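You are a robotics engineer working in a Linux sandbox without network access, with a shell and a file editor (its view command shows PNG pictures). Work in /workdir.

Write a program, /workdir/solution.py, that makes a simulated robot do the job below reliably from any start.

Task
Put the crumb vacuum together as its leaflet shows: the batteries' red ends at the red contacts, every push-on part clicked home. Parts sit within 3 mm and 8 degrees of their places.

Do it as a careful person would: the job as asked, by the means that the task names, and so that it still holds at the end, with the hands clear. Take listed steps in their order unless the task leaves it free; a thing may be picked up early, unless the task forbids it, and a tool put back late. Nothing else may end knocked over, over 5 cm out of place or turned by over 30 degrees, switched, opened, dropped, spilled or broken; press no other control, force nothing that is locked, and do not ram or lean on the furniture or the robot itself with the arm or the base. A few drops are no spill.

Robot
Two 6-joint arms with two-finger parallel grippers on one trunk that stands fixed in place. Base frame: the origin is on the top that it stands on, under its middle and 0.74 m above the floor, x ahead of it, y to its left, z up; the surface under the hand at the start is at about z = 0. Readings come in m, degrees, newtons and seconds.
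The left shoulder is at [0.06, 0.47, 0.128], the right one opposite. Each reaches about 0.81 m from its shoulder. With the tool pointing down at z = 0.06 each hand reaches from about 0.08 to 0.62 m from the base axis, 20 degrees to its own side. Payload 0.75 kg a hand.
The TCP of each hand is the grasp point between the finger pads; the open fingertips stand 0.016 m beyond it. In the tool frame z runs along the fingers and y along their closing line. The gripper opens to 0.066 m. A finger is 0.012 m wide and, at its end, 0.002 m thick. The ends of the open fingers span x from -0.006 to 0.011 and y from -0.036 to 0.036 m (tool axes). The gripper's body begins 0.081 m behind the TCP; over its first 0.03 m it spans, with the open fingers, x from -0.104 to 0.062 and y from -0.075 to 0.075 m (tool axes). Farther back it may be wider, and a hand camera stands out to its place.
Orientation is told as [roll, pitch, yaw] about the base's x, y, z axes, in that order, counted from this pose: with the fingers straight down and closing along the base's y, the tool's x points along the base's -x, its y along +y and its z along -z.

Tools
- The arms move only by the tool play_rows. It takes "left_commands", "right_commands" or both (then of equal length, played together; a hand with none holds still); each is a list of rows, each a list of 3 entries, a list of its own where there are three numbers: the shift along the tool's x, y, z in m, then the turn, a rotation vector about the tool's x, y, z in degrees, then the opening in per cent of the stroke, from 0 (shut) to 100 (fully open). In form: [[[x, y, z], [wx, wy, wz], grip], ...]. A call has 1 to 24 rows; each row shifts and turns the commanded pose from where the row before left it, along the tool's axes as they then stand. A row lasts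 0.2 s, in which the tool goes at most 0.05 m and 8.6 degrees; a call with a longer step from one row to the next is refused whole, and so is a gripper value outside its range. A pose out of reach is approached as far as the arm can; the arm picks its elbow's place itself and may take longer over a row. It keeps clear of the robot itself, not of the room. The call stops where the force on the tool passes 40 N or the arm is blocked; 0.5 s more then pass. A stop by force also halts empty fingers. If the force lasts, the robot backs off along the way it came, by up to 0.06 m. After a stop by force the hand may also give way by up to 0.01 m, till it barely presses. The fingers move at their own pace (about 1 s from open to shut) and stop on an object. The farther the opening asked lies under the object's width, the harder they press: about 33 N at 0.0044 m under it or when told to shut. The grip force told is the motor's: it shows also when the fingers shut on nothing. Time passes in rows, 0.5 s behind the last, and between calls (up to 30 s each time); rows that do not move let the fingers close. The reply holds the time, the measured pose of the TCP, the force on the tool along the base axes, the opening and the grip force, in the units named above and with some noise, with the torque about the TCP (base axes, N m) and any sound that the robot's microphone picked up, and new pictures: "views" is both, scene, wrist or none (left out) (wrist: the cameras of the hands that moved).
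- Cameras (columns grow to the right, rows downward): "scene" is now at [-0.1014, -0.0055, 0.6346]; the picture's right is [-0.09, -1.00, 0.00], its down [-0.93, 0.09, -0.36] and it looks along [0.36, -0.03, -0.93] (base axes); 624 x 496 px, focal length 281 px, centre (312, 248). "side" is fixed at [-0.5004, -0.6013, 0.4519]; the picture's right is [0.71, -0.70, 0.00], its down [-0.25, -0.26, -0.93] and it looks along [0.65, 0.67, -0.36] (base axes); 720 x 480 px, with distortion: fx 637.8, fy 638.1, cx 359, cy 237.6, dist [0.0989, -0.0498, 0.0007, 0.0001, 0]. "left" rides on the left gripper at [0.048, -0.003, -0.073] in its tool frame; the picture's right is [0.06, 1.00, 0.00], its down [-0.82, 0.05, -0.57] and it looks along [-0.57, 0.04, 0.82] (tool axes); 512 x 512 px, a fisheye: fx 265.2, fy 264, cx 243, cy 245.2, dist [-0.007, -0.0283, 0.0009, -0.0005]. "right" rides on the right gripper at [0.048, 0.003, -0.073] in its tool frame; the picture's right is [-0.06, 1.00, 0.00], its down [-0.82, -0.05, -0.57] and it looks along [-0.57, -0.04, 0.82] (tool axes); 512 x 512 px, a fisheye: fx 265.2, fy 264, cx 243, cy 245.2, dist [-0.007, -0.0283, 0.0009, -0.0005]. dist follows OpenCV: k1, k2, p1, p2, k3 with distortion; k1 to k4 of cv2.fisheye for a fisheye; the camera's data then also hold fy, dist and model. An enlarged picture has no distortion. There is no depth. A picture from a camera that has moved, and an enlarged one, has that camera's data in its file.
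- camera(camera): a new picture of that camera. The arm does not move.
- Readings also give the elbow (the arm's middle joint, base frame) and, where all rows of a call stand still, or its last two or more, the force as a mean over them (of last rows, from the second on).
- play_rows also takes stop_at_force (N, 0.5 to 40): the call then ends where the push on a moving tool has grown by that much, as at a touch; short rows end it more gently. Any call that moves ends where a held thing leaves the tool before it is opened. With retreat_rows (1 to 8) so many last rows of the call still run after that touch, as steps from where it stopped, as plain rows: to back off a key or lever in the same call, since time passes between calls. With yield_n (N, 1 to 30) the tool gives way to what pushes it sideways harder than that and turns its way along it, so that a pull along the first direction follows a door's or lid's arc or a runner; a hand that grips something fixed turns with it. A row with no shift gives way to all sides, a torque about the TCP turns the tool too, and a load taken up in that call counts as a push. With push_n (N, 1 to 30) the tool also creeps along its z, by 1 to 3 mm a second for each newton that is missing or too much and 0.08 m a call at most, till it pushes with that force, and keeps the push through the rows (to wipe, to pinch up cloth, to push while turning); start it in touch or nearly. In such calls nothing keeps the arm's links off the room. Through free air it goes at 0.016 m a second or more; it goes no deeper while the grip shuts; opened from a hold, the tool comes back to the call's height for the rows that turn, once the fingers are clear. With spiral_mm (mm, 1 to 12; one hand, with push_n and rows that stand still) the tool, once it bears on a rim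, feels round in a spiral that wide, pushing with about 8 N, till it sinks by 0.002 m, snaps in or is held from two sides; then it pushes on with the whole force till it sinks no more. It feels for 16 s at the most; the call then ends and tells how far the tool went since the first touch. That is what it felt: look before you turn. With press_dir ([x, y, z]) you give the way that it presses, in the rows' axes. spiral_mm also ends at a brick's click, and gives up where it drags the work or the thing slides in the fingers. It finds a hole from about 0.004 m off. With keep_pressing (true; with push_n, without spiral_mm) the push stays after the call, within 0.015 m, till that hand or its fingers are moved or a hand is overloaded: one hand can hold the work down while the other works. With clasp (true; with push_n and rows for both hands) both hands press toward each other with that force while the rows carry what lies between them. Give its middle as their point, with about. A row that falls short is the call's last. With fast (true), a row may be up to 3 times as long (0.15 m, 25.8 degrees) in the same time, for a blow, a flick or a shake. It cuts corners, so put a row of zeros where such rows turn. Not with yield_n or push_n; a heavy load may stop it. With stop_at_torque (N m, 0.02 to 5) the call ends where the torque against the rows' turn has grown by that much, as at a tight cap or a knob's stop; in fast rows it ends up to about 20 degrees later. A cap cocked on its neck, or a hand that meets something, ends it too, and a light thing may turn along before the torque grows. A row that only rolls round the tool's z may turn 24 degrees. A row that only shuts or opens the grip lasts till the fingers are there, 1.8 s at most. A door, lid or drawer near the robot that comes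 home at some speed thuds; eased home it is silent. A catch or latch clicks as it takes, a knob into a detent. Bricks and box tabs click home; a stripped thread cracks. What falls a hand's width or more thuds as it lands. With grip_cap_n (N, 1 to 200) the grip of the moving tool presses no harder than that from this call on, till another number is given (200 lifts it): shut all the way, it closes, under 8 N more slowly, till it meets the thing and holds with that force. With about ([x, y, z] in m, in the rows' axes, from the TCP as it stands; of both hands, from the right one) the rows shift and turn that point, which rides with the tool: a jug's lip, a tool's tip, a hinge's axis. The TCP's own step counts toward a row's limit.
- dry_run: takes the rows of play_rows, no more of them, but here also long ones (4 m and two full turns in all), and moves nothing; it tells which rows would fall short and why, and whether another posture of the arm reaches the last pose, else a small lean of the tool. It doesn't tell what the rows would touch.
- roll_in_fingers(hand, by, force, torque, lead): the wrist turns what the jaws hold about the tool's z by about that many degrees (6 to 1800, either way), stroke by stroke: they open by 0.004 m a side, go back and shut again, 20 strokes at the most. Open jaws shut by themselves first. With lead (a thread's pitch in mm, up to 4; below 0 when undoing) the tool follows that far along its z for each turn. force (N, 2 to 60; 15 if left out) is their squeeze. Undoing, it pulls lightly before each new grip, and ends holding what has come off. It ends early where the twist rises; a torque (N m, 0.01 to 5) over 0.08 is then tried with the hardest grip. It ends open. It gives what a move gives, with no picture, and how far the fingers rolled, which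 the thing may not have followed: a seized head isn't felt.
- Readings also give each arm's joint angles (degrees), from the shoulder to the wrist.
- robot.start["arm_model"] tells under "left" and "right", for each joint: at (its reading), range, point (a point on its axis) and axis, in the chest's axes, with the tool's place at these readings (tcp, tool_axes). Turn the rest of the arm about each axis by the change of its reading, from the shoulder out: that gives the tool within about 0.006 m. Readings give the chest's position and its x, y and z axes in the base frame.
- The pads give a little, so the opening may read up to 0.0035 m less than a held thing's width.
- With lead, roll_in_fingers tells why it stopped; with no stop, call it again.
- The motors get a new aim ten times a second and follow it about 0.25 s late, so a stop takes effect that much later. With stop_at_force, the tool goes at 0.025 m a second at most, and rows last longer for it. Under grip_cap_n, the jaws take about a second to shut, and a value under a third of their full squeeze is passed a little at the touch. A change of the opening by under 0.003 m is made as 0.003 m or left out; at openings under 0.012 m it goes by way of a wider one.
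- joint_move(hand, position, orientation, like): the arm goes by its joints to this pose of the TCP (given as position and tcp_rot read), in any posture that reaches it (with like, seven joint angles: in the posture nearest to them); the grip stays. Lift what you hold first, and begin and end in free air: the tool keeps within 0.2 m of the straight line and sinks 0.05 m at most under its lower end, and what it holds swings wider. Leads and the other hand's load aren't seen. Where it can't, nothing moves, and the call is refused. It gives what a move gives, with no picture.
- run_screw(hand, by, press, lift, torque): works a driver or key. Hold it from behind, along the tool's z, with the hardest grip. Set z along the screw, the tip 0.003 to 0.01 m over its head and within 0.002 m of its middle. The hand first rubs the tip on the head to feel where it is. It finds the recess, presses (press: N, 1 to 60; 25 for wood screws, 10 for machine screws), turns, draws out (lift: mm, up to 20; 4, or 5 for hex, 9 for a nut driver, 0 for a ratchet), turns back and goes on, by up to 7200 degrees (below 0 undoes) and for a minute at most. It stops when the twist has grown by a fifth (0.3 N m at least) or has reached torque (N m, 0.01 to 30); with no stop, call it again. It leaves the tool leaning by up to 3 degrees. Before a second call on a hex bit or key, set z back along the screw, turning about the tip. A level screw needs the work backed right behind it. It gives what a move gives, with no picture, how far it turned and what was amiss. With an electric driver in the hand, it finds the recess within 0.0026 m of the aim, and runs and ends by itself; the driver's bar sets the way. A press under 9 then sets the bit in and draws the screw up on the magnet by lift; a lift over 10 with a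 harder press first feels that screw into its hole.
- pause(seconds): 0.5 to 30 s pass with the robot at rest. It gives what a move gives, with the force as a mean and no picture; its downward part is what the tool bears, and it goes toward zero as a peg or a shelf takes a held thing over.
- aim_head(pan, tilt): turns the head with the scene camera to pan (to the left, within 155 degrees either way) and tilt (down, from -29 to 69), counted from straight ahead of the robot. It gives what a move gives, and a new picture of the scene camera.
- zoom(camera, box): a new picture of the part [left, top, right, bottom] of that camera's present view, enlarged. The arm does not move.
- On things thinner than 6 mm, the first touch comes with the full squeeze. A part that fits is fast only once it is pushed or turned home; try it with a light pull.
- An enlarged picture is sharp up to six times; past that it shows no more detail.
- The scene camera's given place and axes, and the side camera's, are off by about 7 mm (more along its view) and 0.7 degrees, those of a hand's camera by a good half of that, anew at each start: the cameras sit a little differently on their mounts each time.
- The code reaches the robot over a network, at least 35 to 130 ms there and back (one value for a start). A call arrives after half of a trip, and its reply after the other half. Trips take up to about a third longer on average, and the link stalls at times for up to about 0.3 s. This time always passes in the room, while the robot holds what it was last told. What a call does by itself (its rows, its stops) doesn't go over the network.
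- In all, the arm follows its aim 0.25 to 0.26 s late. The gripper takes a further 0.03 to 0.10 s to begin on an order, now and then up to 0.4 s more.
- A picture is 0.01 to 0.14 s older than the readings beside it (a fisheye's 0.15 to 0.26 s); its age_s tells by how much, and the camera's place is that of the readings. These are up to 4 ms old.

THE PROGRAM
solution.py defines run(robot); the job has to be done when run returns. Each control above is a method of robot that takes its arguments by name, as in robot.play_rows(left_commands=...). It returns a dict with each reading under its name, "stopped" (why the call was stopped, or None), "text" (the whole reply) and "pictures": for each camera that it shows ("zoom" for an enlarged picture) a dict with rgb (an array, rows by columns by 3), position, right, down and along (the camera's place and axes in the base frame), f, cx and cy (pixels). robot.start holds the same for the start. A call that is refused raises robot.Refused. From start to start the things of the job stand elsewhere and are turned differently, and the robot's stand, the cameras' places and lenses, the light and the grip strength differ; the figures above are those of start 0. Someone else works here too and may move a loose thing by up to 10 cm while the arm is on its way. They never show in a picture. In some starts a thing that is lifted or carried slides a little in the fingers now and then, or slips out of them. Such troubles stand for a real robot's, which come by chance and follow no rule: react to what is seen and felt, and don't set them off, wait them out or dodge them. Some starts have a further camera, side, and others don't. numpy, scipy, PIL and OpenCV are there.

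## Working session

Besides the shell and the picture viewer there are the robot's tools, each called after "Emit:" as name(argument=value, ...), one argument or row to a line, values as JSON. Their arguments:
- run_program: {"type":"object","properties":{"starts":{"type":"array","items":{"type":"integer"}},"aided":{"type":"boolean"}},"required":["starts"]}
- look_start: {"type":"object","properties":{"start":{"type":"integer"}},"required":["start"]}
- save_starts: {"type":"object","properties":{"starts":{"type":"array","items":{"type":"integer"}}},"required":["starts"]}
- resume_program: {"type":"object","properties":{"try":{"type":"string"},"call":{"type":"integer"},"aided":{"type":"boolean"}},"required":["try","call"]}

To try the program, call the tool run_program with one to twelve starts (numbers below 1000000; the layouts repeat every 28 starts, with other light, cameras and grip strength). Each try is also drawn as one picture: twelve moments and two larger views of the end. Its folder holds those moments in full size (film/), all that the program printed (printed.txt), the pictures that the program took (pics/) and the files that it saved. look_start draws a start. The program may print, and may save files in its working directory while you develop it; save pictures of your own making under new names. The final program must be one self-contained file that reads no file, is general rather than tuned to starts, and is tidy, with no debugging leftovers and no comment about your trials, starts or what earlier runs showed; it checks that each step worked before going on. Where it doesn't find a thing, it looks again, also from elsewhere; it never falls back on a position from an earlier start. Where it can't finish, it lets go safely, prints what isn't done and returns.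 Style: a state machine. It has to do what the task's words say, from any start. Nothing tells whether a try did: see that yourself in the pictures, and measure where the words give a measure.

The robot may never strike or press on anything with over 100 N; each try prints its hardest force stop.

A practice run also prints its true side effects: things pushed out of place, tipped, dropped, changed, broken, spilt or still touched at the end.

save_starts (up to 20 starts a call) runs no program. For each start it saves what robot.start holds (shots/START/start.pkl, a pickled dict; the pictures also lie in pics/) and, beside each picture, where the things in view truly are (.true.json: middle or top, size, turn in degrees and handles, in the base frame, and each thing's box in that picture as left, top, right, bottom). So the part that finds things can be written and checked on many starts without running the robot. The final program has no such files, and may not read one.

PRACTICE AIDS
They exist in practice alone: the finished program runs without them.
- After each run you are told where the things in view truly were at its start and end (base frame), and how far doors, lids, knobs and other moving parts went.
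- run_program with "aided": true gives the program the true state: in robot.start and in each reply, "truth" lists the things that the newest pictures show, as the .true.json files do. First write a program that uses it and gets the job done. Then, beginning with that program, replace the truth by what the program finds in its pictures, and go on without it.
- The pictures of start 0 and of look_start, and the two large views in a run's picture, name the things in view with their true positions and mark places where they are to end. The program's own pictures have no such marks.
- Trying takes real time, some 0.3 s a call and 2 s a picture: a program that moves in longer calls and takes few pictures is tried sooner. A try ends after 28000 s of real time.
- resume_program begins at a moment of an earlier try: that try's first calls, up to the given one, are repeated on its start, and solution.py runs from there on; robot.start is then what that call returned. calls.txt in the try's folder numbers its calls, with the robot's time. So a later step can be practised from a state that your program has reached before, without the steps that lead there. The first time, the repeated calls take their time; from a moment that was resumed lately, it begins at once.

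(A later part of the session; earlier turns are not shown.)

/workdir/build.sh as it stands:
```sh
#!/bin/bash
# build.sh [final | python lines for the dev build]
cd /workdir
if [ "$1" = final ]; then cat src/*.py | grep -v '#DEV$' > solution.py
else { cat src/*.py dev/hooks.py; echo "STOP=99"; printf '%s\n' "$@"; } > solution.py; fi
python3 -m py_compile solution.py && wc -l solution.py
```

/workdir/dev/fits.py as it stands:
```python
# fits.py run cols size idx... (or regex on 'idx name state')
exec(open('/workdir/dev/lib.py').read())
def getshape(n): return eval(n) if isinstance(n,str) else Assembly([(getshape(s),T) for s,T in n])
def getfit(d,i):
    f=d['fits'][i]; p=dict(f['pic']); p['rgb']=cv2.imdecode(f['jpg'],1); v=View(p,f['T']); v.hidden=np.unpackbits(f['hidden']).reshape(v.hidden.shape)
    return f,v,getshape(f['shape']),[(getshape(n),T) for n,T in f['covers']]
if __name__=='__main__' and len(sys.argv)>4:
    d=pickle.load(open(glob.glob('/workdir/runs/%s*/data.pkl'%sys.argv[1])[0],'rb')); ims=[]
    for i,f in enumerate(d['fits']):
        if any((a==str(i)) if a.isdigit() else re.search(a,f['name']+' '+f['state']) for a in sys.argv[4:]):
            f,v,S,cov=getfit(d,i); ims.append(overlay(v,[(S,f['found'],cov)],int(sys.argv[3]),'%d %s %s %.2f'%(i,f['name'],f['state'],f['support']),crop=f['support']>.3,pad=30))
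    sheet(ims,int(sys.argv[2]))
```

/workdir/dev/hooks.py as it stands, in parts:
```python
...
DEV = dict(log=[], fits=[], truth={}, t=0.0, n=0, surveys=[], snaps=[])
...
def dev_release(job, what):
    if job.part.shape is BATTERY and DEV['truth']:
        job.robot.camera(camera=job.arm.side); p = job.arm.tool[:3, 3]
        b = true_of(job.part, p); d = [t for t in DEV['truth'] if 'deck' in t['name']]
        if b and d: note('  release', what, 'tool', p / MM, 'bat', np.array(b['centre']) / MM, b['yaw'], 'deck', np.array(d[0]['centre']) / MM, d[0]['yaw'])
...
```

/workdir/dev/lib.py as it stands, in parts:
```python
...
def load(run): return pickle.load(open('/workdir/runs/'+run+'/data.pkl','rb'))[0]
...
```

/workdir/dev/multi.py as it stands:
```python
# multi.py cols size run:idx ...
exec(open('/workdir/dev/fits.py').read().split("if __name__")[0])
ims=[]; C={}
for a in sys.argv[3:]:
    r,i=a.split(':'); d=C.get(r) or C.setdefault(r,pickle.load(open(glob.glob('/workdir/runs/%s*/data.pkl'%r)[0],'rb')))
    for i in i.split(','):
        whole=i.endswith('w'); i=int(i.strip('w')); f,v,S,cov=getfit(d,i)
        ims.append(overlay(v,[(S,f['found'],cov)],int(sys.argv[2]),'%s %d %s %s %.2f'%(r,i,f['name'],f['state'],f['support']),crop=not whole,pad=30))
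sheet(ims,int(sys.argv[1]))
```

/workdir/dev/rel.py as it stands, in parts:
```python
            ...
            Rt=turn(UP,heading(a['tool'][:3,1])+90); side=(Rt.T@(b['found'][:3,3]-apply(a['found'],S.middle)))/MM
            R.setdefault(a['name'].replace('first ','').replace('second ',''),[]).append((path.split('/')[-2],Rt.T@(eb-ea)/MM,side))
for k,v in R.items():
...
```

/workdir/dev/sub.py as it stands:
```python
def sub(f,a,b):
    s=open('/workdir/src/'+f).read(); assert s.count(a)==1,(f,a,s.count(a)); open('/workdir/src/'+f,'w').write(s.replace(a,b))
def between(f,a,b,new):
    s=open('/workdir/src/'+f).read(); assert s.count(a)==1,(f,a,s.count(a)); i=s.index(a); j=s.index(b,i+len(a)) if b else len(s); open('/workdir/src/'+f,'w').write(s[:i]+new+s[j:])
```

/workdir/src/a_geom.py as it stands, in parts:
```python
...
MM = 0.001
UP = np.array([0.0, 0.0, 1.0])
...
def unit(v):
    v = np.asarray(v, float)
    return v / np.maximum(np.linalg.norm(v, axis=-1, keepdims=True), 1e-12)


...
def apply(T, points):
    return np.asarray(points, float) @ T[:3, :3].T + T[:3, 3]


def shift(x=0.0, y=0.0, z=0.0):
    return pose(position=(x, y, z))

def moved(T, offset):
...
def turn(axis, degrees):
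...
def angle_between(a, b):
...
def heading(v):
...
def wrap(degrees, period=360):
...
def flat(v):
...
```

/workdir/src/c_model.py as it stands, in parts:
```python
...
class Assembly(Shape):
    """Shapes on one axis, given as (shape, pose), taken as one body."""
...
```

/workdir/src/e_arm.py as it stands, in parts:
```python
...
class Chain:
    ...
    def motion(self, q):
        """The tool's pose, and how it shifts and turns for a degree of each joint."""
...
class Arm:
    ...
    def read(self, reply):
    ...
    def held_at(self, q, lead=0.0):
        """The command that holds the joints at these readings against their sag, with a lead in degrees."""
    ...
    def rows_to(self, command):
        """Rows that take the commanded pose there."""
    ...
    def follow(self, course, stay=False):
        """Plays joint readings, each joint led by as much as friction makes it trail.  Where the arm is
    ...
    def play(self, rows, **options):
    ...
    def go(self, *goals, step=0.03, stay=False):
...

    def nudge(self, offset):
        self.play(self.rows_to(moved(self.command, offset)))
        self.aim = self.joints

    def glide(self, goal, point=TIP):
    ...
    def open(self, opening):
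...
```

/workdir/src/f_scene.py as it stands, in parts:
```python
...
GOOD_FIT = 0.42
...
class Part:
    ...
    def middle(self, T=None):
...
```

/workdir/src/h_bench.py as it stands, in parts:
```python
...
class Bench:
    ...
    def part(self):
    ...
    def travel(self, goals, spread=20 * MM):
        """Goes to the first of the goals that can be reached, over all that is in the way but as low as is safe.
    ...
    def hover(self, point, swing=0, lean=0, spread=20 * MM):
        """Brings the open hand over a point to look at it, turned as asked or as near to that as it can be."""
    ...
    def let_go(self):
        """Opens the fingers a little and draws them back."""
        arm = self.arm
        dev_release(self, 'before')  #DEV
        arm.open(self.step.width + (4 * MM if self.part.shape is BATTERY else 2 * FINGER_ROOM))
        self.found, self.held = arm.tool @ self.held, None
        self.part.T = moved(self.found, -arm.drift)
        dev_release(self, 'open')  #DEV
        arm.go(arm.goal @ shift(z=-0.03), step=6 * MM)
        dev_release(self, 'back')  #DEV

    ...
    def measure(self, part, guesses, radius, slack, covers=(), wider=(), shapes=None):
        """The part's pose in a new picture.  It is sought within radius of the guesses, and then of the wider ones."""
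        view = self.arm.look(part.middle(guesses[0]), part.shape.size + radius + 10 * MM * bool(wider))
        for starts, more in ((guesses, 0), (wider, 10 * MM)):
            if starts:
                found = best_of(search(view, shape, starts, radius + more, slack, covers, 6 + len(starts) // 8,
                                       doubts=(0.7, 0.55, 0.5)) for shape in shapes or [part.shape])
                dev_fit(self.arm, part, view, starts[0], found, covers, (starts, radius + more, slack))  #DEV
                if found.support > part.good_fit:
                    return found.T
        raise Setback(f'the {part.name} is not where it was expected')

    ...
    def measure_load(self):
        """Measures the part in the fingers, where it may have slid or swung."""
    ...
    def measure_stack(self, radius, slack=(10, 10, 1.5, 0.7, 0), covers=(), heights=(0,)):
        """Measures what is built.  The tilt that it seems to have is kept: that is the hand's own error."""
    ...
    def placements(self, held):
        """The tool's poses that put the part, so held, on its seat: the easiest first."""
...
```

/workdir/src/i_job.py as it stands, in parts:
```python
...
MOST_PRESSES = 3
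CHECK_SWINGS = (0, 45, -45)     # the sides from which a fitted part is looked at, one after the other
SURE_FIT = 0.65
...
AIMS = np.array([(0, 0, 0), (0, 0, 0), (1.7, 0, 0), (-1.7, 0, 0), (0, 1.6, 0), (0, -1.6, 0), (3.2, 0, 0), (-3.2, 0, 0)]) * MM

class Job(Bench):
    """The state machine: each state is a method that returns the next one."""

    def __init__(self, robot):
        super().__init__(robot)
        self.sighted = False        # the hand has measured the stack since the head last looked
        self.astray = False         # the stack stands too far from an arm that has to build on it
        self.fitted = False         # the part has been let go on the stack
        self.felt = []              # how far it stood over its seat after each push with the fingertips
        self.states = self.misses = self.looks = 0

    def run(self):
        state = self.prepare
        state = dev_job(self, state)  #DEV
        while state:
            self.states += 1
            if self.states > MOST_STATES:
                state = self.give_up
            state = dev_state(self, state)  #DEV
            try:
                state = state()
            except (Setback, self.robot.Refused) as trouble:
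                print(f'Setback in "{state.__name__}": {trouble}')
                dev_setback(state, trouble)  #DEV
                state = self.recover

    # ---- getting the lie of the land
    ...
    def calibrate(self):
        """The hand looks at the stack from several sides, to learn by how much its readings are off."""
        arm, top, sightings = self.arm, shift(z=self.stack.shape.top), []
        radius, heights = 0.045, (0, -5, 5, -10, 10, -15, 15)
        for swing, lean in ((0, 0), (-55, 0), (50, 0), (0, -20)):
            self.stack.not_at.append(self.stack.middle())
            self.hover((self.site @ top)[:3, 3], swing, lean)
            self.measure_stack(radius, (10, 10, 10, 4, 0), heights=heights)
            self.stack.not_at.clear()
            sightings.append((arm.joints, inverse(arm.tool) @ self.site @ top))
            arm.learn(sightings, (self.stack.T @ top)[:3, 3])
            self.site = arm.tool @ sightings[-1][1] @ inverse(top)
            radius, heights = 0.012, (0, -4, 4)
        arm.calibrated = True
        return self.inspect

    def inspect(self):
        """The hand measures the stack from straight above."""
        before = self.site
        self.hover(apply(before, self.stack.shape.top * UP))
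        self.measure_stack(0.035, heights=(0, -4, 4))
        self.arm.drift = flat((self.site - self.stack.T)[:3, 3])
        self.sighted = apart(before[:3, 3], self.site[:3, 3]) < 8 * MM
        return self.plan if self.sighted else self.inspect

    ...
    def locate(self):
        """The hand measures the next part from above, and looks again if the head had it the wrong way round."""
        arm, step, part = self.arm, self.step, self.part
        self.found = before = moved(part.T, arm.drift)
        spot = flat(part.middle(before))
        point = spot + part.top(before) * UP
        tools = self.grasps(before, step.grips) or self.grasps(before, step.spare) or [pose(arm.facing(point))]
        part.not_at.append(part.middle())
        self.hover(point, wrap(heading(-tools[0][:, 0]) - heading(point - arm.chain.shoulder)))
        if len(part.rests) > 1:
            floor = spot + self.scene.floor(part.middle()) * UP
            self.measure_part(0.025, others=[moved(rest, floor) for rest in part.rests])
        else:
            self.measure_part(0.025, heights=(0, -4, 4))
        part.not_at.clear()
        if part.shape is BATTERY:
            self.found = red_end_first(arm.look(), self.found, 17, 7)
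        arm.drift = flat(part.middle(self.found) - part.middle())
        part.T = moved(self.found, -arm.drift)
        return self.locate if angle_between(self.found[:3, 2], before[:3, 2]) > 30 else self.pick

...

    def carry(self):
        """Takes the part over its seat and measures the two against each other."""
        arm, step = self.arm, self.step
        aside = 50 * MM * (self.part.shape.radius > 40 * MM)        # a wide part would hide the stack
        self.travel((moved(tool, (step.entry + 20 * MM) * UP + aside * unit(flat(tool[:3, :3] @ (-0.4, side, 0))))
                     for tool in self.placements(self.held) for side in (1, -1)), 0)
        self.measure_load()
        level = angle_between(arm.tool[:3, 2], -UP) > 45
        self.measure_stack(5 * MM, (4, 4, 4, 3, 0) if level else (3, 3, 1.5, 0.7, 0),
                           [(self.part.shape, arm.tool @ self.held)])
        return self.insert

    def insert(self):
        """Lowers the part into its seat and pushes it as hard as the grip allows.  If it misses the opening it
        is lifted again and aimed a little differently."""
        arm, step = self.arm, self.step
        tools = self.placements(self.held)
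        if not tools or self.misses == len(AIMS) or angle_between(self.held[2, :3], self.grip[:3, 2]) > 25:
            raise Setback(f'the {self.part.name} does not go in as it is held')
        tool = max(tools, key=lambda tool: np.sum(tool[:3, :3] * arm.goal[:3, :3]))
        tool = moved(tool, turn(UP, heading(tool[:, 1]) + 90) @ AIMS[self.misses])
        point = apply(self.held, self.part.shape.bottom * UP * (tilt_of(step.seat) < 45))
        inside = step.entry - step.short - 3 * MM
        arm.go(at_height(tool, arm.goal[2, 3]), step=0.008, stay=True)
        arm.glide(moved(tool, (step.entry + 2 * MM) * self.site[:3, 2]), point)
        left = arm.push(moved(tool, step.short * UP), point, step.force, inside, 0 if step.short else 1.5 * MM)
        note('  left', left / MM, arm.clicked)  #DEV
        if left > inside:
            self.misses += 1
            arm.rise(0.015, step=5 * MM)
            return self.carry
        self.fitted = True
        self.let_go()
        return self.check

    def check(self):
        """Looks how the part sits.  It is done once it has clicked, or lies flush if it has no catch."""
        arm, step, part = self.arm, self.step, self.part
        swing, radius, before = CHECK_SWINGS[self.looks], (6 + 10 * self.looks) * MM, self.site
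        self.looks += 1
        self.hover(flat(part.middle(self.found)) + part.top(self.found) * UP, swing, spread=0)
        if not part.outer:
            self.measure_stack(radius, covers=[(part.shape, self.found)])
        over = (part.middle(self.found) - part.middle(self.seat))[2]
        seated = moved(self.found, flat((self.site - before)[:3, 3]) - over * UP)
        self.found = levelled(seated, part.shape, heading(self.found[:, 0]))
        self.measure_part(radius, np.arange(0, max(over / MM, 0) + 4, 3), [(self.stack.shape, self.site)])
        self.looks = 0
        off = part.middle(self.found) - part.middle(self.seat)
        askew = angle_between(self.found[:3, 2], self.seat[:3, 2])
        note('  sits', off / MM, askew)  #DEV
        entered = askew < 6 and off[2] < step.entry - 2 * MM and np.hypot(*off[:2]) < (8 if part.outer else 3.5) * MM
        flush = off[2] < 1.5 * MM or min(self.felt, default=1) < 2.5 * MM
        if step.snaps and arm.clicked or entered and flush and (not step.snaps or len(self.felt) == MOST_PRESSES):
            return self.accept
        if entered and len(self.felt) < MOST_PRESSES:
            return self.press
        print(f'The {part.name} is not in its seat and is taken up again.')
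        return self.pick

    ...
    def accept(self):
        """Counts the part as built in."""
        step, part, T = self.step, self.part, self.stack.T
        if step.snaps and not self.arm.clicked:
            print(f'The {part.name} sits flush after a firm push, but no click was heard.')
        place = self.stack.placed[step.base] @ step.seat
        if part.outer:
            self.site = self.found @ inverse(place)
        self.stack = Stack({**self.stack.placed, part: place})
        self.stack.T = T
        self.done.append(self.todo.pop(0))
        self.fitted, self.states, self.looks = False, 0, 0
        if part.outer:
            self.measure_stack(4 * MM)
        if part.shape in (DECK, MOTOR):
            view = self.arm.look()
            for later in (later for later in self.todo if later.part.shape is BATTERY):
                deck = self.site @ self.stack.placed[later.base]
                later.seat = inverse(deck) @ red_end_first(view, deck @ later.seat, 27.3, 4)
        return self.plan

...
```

```bash
cd /workdir && python3 dev/multi.py 2 520 036_start26:55 036_start4:49 036_start18:45 036_start22:48; grep -h "motor sup" runs/03[56]*/log.txt | awk '{print $4}' | sort -n | head -20 | tr '\n' ' '
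```

```text
0.21 0.30 0.33 0.34 0.35 0.37 0.40 0.40 0.41 0.41 0.41 0.46 0.49 0.50 0.50 0.50 0.52 0.53 0.54 0.56 
```

View /workdir/v/a.png

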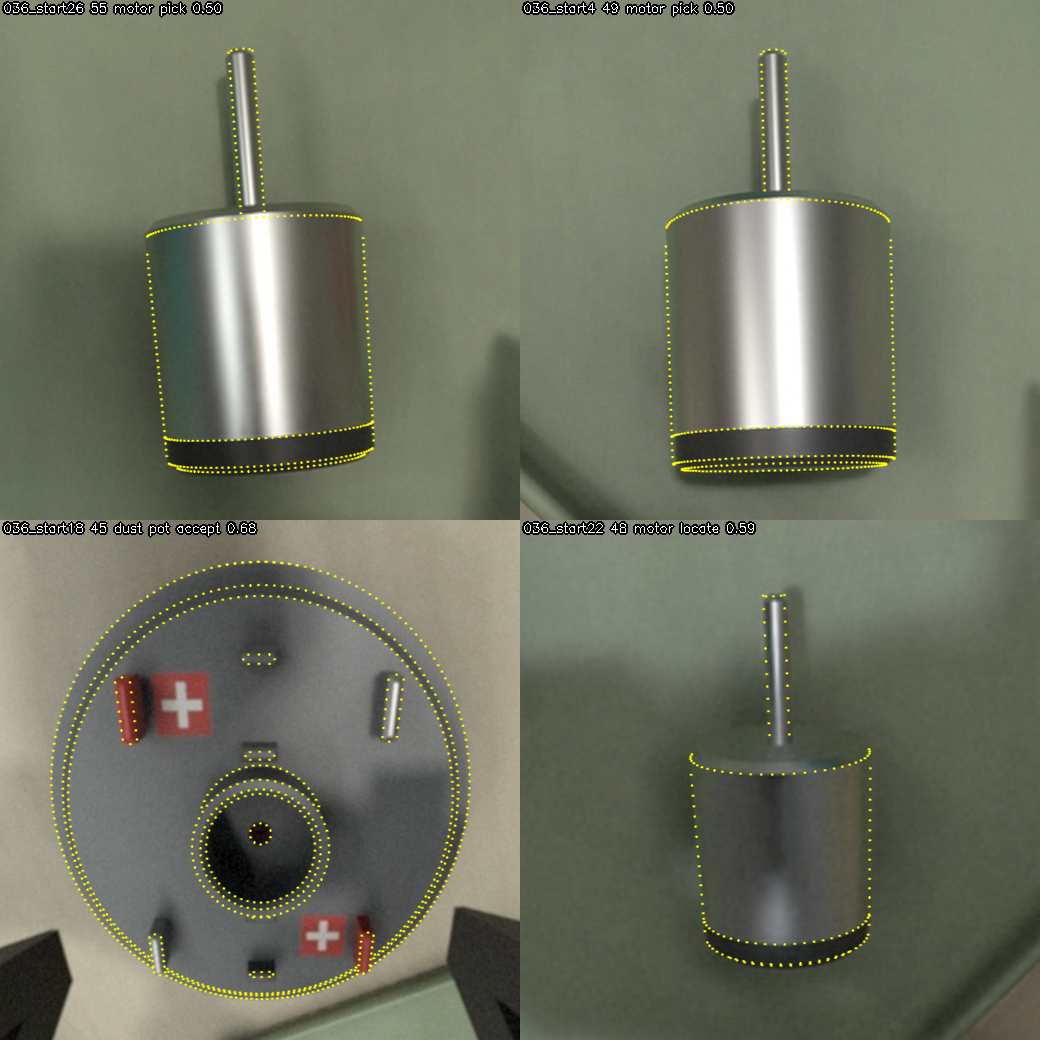

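```bash
cd /workdir && cat > dev/sups.py <<'EOF'
exec(open('/workdir/dev/lib.py').read())
def getshape(n): return eval(n) if isinstance(n,str) else Assembly([(getshape(s),T) for s,T in n])
R={}
for run in sys.argv[1:]:
  for path in sorted(glob.glob('/workdir/runs/%s*/data.pkl'%run)):
    F=pickle.load(open(path,'rb'))['fits']
    for k,a in enumerate(F):
        ok=True
        if a['truth'] and a['name']!='dust pot':
            S=getshape(a['shape'] or 'VALVE'); ok=np.linalg.norm(apply(a['found'],S.middle)-a['truth']['centre'])<.016
        R.setdefault((a['name'].split()[-1],a['state']),[]).append((a['support'],ok,path.split('/')[-2][:3]+'_'+path.split('/')[-2][9:]+':%d'%k))
for k in sorted(R):
    v=sorted(R[k]); print(k,len(v),'med %.2f'%np.median([s for s,_,_ in v]),' '.join('%.2f%s'%(s,'' if ok else 'x')+('(%s)'%n if s<.55 and ok else '') for s,ok,n in v[:7]), '| bad max', max([round(s,2) for s,ok,_ in v if not ok],default='-'))
EOF
python3 dev/sups.py 035 036
```

```text
('battery', 'carry') 17 med 0.85 0.73 0.77 0.79 0.83 0.84 0.84 0.85 | bad max -
('battery', 'check') 26 med 0.72 0.58 0.62 0.66 0.67 0.67 0.68 0.69 | bad max -
('battery', 'locate') 12 med 0.88 0.83 0.86 0.86 0.87 0.87 0.88 0.88 | bad max -
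('battery', 'pick') 34 med 0.87 0.70 0.70 0.72 0.72 0.74 0.78 0.79 | bad max -
('button', 'carry') 7 med 0.79 0.67 0.79 0.79 0.79 0.80 0.80 0.80 | bad max -
('button', 'check') 8 med 0.80 0.74 0.80 0.80 0.80 0.81 0.81 0.81 | bad max -
('button', 'locate') 7 med 0.82 0.76 0.79 0.81 0.82 0.83 0.86 0.87 | bad max -
('button', 'pick') 14 med 0.77 0.53(036_18:81) 0.67 0.70 0.74 0.75 0.77 0.77 | bad max -
('deck', 'carry') 8 med 0.75 0.66 0.66 0.74 0.75 0.76 0.77 0.78 | bad max -
('deck', 'check') 8 med 0.69 0.57 0.58 0.67 0.68 0.69 0.69 0.70 | bad max -
('deck', 'locate') 8 med 0.68 0.56 0.56 0.66 0.68 0.69 0.69 0.69 | bad max -
('deck', 'pick') 16 med 0.68 0.58 0.58 0.60 0.61 0.67 0.67 0.67 | bad max -
('filter', 'carry') 10 med 0.87 0.78 0.80 0.80 0.86 0.87 0.87 0.88 | bad max -
('filter', 'check') 8 med 0.88 0.79 0.81 0.86 0.87 0.89 0.89 0.89 | bad max -
('filter', 'locate') 10 med 0.89 0.12x 0.13x 0.84 0.86 0.89 0.89 0.89 | bad max 0.13
('filter', 'pick') 16 med 0.88 0.80 0.80 0.82 0.82 0.88 0.88 0.88 | bad max -
('housing', 'carry') 8 med 0.80 0.74 0.74 0.77 0.80 0.80 0.82 0.84 | bad max -
('housing', 'check') 8 med 0.61 0.53(035_26:31) 0.55(036_26:27) 0.59 0.61 0.61 0.62 0.71 | bad max -
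('housing', 'locate') 9 med 0.62 0.40(035_26:25) 0.53(035_26:26) 0.54(036_26:22) 0.62 0.62 0.63 0.64 | bad max -
('housing', 'pick') 16 med 0.76 0.56 0.58 0.69 0.73 0.74 0.74 0.74 | bad max -
('motor', 'carry') 7 med 0.67 0.61 0.61 0.65 0.67 0.68 0.72 0.72 | bad max -
('motor', 'check') 6 med 0.77 0.72 0.74 0.76 0.77 0.77 0.81 | bad max -
('motor', 'locate') 64 med 0.68 0.21x 0.30x 0.33x 0.34(035_22:113) 0.35x 0.37(035_22:75) 0.40(035_22:138) | bad max 0.52
('motor', 'pick') 102 med 0.66 0.41x 0.50(036_26:55) 0.50(036_4:49) 0.50x 0.53(035_26:144) 0.54(035_16:51) 0.56 | bad max 0.5
('pot', 'accept') 22 med 0.78 0.68 0.68 0.71 0.72 0.75 0.76 0.76 | bad max -
('pot', 'calibrate') 66 med 0.71 0.34(035_26:0) 0.41(035_18:0) 0.56 0.56 0.57 0.58 0.58 | bad max -
('pot', 'carry') 81 med 0.73 0.53(036_18:57) 0.56 0.56 0.56 0.59 0.60 0.60 | bad max -
('pot', 'check') 66 med 0.75 0.36(035_18:59) 0.50(035_22:18) 0.52(035_26:13) 0.55 0.56 0.57 0.57 | bad max -
('pot', 'inspect') 94 med 0.68 0.32(035_18:8) 0.33(035_18:6) 0.34(035_18:7) 0.51(035_26:37) 0.53(035_26:36) 0.54(035_26:17) 0.54(036_26:5) | bad max -
('shell', 'carry') 8 med 0.81 0.74 0.80 0.80 0.81 0.81 0.82 0.82 | bad max -
('shell', 'check') 6 med 0.82 0.74 0.75 0.78 0.86 0.88 0.89 | bad max -
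('shell', 'locate') 6 med 0.78 0.73 0.76 0.77 0.78 0.79 0.81 | bad max -
('shell', 'pick') 12 med 0.82 0.68 0.75 0.79 0.79 0.82 0.82 0.82 | bad max -
('valve', 'carry') 8 med 0.81 0.76 0.77 0.78 0.80 0.81 0.82 0.83 | bad max -
('valve', 'check') 9 med 0.95 0.90 0.90 0.95 0.95 0.95 0.96 0.96 | bad max -
('valve', 'locate') 8 med 0.79 0.69 0.70 0.77 0.77 0.80 0.82 0.84 | bad max -
('valve', 'pick') 16 med 0.80 0.71 0.73 0.73 0.74 0.75 0.79 0.79 | bad max -
('wheel', 'carry') 8 med 0.67 0.60 0.64 0.65 0.66 0.67 0.69 0.73 | bad max -
('wheel', 'check') 8 med 0.78 0.76 0.76 0.78 0.78 0.78 0.79 0.79 | bad max -
('wheel', 'locate') 11 med 0.83 0.75 0.77 0.77 0.79 0.80 0.83 0.84 | bad max -
('wheel', 'pick') 22 med 0.72 0.61 0.62 0.63 0.64 0.65 0.67 0.69 | bad max -
```

```bash
cd /workdir && cat dev/sub.py && python3 - <<'EOF'
exec(open('/workdir/dev/sub.py').read())
# calibration with sideways shifts
sub('i_job.py', """        for swing, lean in ((0, 0), (-55, 0), (50, 0), (0, -20)):
            self.stack.not_at.append(self.stack.middle())
            self.hover((self.site @ top)[:3, 3], swing, lean)
""", """        across = np.cross(UP, unit(flat(self.site[:3, 3] - arm.chain.shoulder)))
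        for swing, lean, aside in ((self.swing, 0, 0), (-55, 0, 0), (50, 0, 0), (0, -20, 0), (0, 0, 45), (0, 0, -45)):
            self.stack.not_at.append(self.stack.middle())
            self.hover((self.site @ top)[:3, 3] + aside * MM * across, swing, lean)
""")
sub('i_job.py', "self.hover(apply(before, self.stack.shape.top * UP))", "self.hover(apply(before, self.stack.shape.top * UP), self.swing)")
sub('i_job.py', "self.hover(point, wrap(heading(-tools[0][:, 0]) - heading(point - arm.chain.shoulder)))", "self.hover(point, wrap(heading(-tools[0][:, 0]) - heading(point - arm.chain.shoulder) + self.swing))")
sub('i_job.py', "CHECK_SWINGS = (0, 45, -45)     # the sides from which a fitted part is looked at, one after the other", "SWINGS = (0, 45, -45)       # the sides from which a thing is looked at, one after the other")
s=open('src/i_job.py').read().replace('CHECK_SWINGS','SWINGS'); open('src/i_job.py','w').write(s)
sub('i_job.py', """        self.states = self.misses = self.looks = 0

""", """        self.states = self.setbacks = self.misses = self.looks = 0

    @property
    def swing(self):
        \"\"\"After each setback the hand looks from another side.\"\"\"
        return SWINGS[self.setbacks % len(SWINGS)]

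""")
sub('i_job.py', """                state = self.recover
""", """                self.setbacks += 1
                state = self.recover
""")
sub('i_job.py', "self.fitted, self.states, self.looks = False, 0, 0", "self.fitted, self.states, self.setbacks, self.looks = False, 0, 0, 0")
sub('i_job.py', "askew < 6 and", "askew < 5 and")
# thresholds
sub('h_bench.py', "if found.support > part.good_fit:", "if found.support > (part.good_fit if radius > 20 * MM else GOOD_FIT):")
# carry: second, close measure
between('i_job.py', "    def carry(self):", "    def insert(self):", '''    def carry(self):
        """Takes the part over its seat and measures the two against each other.  A wide part would hide the
        stack, so it is first held well aside."""
        arm, step = self.arm, self.step
        level = angle_between(arm.tool[:3, 2], -UP) > 45
        stops = [(((0, 0, 0),), 5 * MM, (4, 4, 4, 3, 0) if level else (3, 3, 1.5, 0.7, 0))]
        if self.part.shape.radius > 40 * MM:
            stops = [(((-19, 46, 0), (-19, -46, 0)), *stops[0][1:]), (((-20, 0, 0),), 2 * MM, (1.5, 1.5, 0.4, 0.3, 0))]
        for asides, radius, slack in stops:
            self.travel((moved(tool, (step.entry + 20 * MM) * UP + flat(tool[:3, :3] @ aside) * MM)
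                         for tool in self.placements(self.held) for aside in asides), 0)
            self.measure_load()
            self.measure_stack(radius, slack, [(self.part.shape, arm.tool @ self.held)])
        return self.insert

''')
sub('i_job.py', "        tool = moved(tool, turn(UP, heading(tool[:, 1]) + 90) @ AIMS[self.misses])\n",
"""        aim = AIMS[self.misses] + SLANT_AIM * (angle_between(tool[:3, 2], -UP) > 45)
        tool = moved(tool, turn(UP, heading(tool[:, 1]) + 90) @ aim)
""")
sub('i_job.py', "\n\n\nclass Job(Bench):", "\nSLANT_AIM = np.array([1.2, 0, 0]) * MM      # seen from the side, the stack seems nearer than it is\n\n\nclass Job(Bench):")
# lift off
sub('e_arm.py', """    def nudge(self, offset):""", '''    def lift_off(self, height):
        """Raises the tool by the shoulder alone: with the other joints at rest it cannot stray sideways."""
        rate = self.chain.motion(self.joints)[1][2, 1]
        self.follow([self.aim + (0, share * height / rate, 0, 0, 0, 0) for share in (0.3, 0.6, 1)])

    def nudge(self, offset):''')
sub('e_arm.py', """        self.aim = self.joints
        self.play(self.rows_to(self.held_at(self.aim)))""", """        self.aim, self.sense = self.joints, np.zeros(6)
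        self.play(self.rows_to(self.held_at(self.aim)))""")
sub('h_bench.py', """        arm.go(arm.goal @ shift(z=-0.03), step=6 * MM)
""", """        arm.lift_off(10 * MM)
        dev_release(self, 'lift')  #DEV
        arm.go(arm.goal @ shift(z=-0.022), step=6 * MM)
""")
EOF
./build.sh; grep -n "between" -A8 dev/sub.py | head -20; grep -n "def insert" -B3 src/i_job.py
```

```text
def sub(f,a,b):
    s=open('/workdir/src/'+f).read(); assert s.count(a)==1,(f,a,s.count(a)); open('/workdir/src/'+f,'w').write(s.replace(a,b))
def between(f,a,b,new):
    s=open('/workdir/src/'+f).read(); assert s.count(a)==1,(f,a,s.count(a)); i=s.index(a); j=s.index(b,i+len(a)) if b else len(s); open('/workdir/src/'+f,'w').write(s[:i]+new+s[j:])
1883 solution.py
3:def between(f,a,b,new):
4-    s=open('/workdir/src/'+f).read(); assert s.count(a)==1,(f,a,s.count(a)); i=s.index(a); j=s.index(b,i+len(a)) if b else len(s); open('/workdir/src/'+f,'w').write(s[:i]+new+s[j:])
210-            self.measure_stack(radius, slack, [(self.part.shape, arm.tool @ self.held)])
211-        return self.insert
212-
213:    def insert(self):
```

```bash
cd /workdir && grep -h -E "TEXT|SETBACK" runs/03[2-6]*/log.txt | sed -E 's/[0-9]+(\.[0-9]+)?/N/g' | cut -c1-170 | sort | uniq -c | sort -rn | head -40; ls runs/036_start4; tail -5 runs/036_start4/calls.txt; python3 tt2.py $(seq 0 27) | cut -c1-220
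```

```text
     24 !! SETBACK pick stopped in row N (left hand): the held thing left the tool; the commanded pose is now the measured one @ play:N < grip:N < pick:N
     24   TEXT N stopped in row N (left hand): the held thing left the tool; the commanded pose is now the measured one
     18 !! SETBACK pick the fingers cannot get at the fan wheel @ pick:N
      9 !! SETBACK locate the motor is not where it was expected @ measure:N < measure_part:N < locate:N
      8 !! SETBACK locate the right hand has no way to its goal @ travel:N < hover:N < locate:N
      8 !! SETBACK calibrate the dust pot is not where it was expected @ measure:N < measure_stack:N < calibrate:N
      4 !! SETBACK locate the left hand has no way to its goal @ travel:N < hover:N < locate:N
      4 !! SETBACK locate the inlet valve is not where it was expected @ measure:N < measure_part:N < locate:N
      3 !! SETBACK inspect the dust pot is not where it was expected @ measure:N < measure_stack:N < inspect:N
      2 !! SETBACK insert something is in the way of the right hand @ glide:N < insert:N
      2 !! SETBACK carry the dust pot is not where it was expected @ measure:N < measure_stack:N < carry:N
      2   TEXT N stopped (left hand): the held thing left the tool; the commanded pose is now the measured one
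      1 !! SETBACK pick the motor is not where it was expected @ measure:N < measure_part:N < pick:N
      1 !! SETBACK pick the fingers missed the motor @ pick:N
      1 !! SETBACK locate the right hand fell short @ play:N < follow:N < go:N < travel:N < hover:N < locate:N
      1 !! SETBACK locate the mesh filter is not where it was expected @ measure:N < measure_part:N < locate:N
      1 !! SETBACK check the dust pot is not where it was expected @ measure:N < measure_stack:N < check:N
      1   TEXT N right hand out of reach, approached as far as the arm can: row N (row N: the arm would meet the robot's body; short by N m and N degrees)
calls.txt
data.pkl
film
film.png
log.txt
pics
printed.txt
solution.py
690 844.7 s zoom
691 845.3 s zoom
692 845.9 s dry_run
693 846.7 s play_rows
694 852.1 s play_rows
 0 mot   17,-262,12/  48/90 | btn  75,-334 | pot 231,   2 | val  45, 151 | fan  82, 256 | hou 215, 320 | leaf 464,  71 -95.0 | bat  102,-158,11/ -87/90
 1 mot   77,-274,16/-128/90 | btn  -1,-240 | pot 191, -10 | val  93, 185 | fan  71, 310 | hou 246, 317 | leaf 483,  22 -101.0 | bat  111,-140,11/ -94/90
 2 mot  -35,-304,12/  49/90 | btn 213,-384 | pot 173,  -8 | val 107, 184 | fan  72, 255 | hou 226, 321 | leaf 488,  17 -100.0 | bat   94,-136,11/ -90/90
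 3 mot   57,-230,16/ -43/90 | btn  11,-269 | pot 220,   2 | val 105, 175 | fan  99, 337 | hou 218, 308 | leaf 481,   6 -81.0 | bat  103,-147,11/ -90/90
 4 mot   74,-298,16/-131/90 | btn 159,-247 | pot 238,   9 | val 150, 178 | fan  64, 326 | hou 203, 326 | leaf 489,   6 -99.0 | bat  111,-143,11/ -91/90
 5 mot  164,-265,16/ 130/90 | btn 156,-363 | pot 185,  -1 | val 100, 179 | fan  77, 273 | hou 184, 298 | leaf 477,  19 -87.0 | bat  108,-163,11/ -85/90
 6 mot  207,-437,12/-123/90 | btn   2,-194 | pot 258,   8 | val  59, 213 | fan  32, 333 | hou 193, 310 | leaf 474,  93 -102.0 | bat   94,-136,11/ -90/90
 7 mot   16,-252,12/-172/90 | btn 153,-240 | pot 174,  14 | val  79, 154 | fan  96, 281 | hou 210, 296 | leaf 493,  34 -73.0 | bat   99,-142,11/ -87/90
 8 mot  126,-215,16/  16/90 | btn   0,-286 | pot 162,   9 | val  40, 214 | fan  62, 276 | hou 211, 299 | leaf 482,   4 -100.0 | bat   94,-136,11/ -90/90
 9 mot  143,-295,16/-157/90 | btn 153,-258 | pot 170, -18 | val  92, 115 | fan  91, 268 | hou 221, 262 | leaf 484, -31 -72.0 | bat   94,-186,11/ -90/90
10 mot  214,-377,12/   2/90 | btn  58,-329 | pot 189,   8 | val 112, 160 | fan  92, 301 | hou 207, 306 | leaf 455,  69 -85.0 | bat   94,-136,11/ -90/90
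11 mot  216,-446,12/-164/90 | btn 150,-310 | pot 258,  22 | val  40, 203 | fan  78, 313 | hou 208, 319 | leaf 484,  46 -79.0 | bat   94,-136,11/ -90/90
12 mot  -37,-329,12/  97/90 | btn 154,-340 | pot 247,   8 | val  73, 199 | fan  75, 298 | hou 221, 305 | leaf 454,  25 -93.0 | bat  119,-136,11/ -91/90
13 mot  154,-363,22/ 110/ 2 | btn 113,-296 | pot 189,  17 | val  93, 179 | fan  69, 295 | hou 174, 301 | leaf 457,  29 -87.0 | bat  104,-146,11/ -84/90
14 mot   76,-327,16/ 156/90 | btn 133,-247 | pot 226,   8 | val 144, 234 | fan  69, 321 | hou 228, 307 | leaf 466,   0 -97.0 | bat  100,-155,11/ -86/90
15 mot   71,-275,16/  41/90 | btn   5,-256 | pot 161,  -8 | val  69, 142 | fan  87, 256 | hou 221, 303 | leaf 488,  76 -95.0 | bat  116,-144,11/ -94/90
16 mot   16,-325,12/  21/90 | btn 133,-354 | pot 202,  28 | val 135, 201 | fan  86, 343 | hou 228, 307 | leaf 475,  21 -97.0 | bat   99,-154,11/ -90/90
17 mot  239,-406,12/-112/90 | btn   3,-189 | pot 169,  -1 | val  55, 209 | fan  88, 294 | hou 222, 310 | leaf 453, 130 -90.0 | bat   94,-136,11/ -90/90
18 mot  237,-415,12/ 115/90 | btn  75,-333 | pot 257,  19 | val 140, 199 | fan 103, 329 | hou 218, 304 | leaf 463,  48 -85.0 | bat  104,-139,11/ -90/90
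19 mot   83,-283,16/ 151/90 | btn   6,-297 | pot 236, -17 | val  47, 229 | fan  93, 332 | hou 213, 301 | leaf 475,  14 -89.0 | bat  115,-147,11/ -92/90
20 mot  -30,-272,12/ 114/90 | btn  66,-322 | pot 194,  10 | val  44, 185 | fan  39, 321 | hou 186, 313 | leaf 446,  96 -85.0 | bat   94,-156,11/ -87/90
21 mot   -5,-251,12/  31/90 | btn 106,-293 | pot 224,  19 | val 120, 160 | fan  68, 281 | hou 223, 318 | leaf 483,  64 -89.0 | bat  100,-140,11/ -83/90
22 mot  128,-313,16/ 134/90 | btn   4,-197 | pot 228,  36 | val  77, 216 | fan  73, 294 | hou 233, 301 | leaf 494,  13 -102.0 | bat  102,-141,11/ -87/90
23 mot  -20,-222,12/  39/90 | btn  -2,-294 | pot 149,   1 | val 101, 211 | fan  55, 329 | hou 171, 327 | leaf 483,   3 -102.0 | bat   94,-136,11/ -90/90
24 mot   89,-324,16/ -60/90 | btn  -2,-219 | pot 216,   8 | val  64, 195 | fan  51, 305 | hou 188, 316 | leaf 465,  70 -94.0 | bat  104,-150,11/ -84/90
25 mot  147,-279,16/ -62/90 | btn   0,-265 | pot 157,   4 | val  54, 147 | fan  87, 334 | hou 212, 287 | leaf 461, 137 -78.0 | bat   94,-136,11/ -90/90
26 mot   64,-245,16/ -42/90 | btn  67,-320 | pot 254,  14 | val  99, 234 | fan  71, 342 | hou 228, 307 | leaf 480,   8 -92.0 | bat  108,-151,11/ -88/90
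27 mot    0,-160,12/-172/90 | btn  14,-252 | pot 221,   8 | val  81, 206 | fan  40, 321 | hou 187, 317 | leaf 496,  32 -88.0 | bat  123,-139,11/ -97/90
```

```bash
cd /workdir && sed -i 's/(1.5, 1.5, 0.4, 0.3, 0)/(1.5, 1.5, 0.4, 0.5, 0)/' src/i_job.py && python3 - <<'EOF'
s=open('/workdir/dev/rel.py').read()
s=s.replace("R.setdefault(a['name'].replace('first ','').replace('second ',''),[])","R.setdefault(a['name'].replace('first ','').replace('second ','')+(' far' if abs(side[1])>35 else ''),[])")
open('/workdir/dev/rel.py','w').write(s)
EOF
./build.sh
```

```text
1883 solution.py
```

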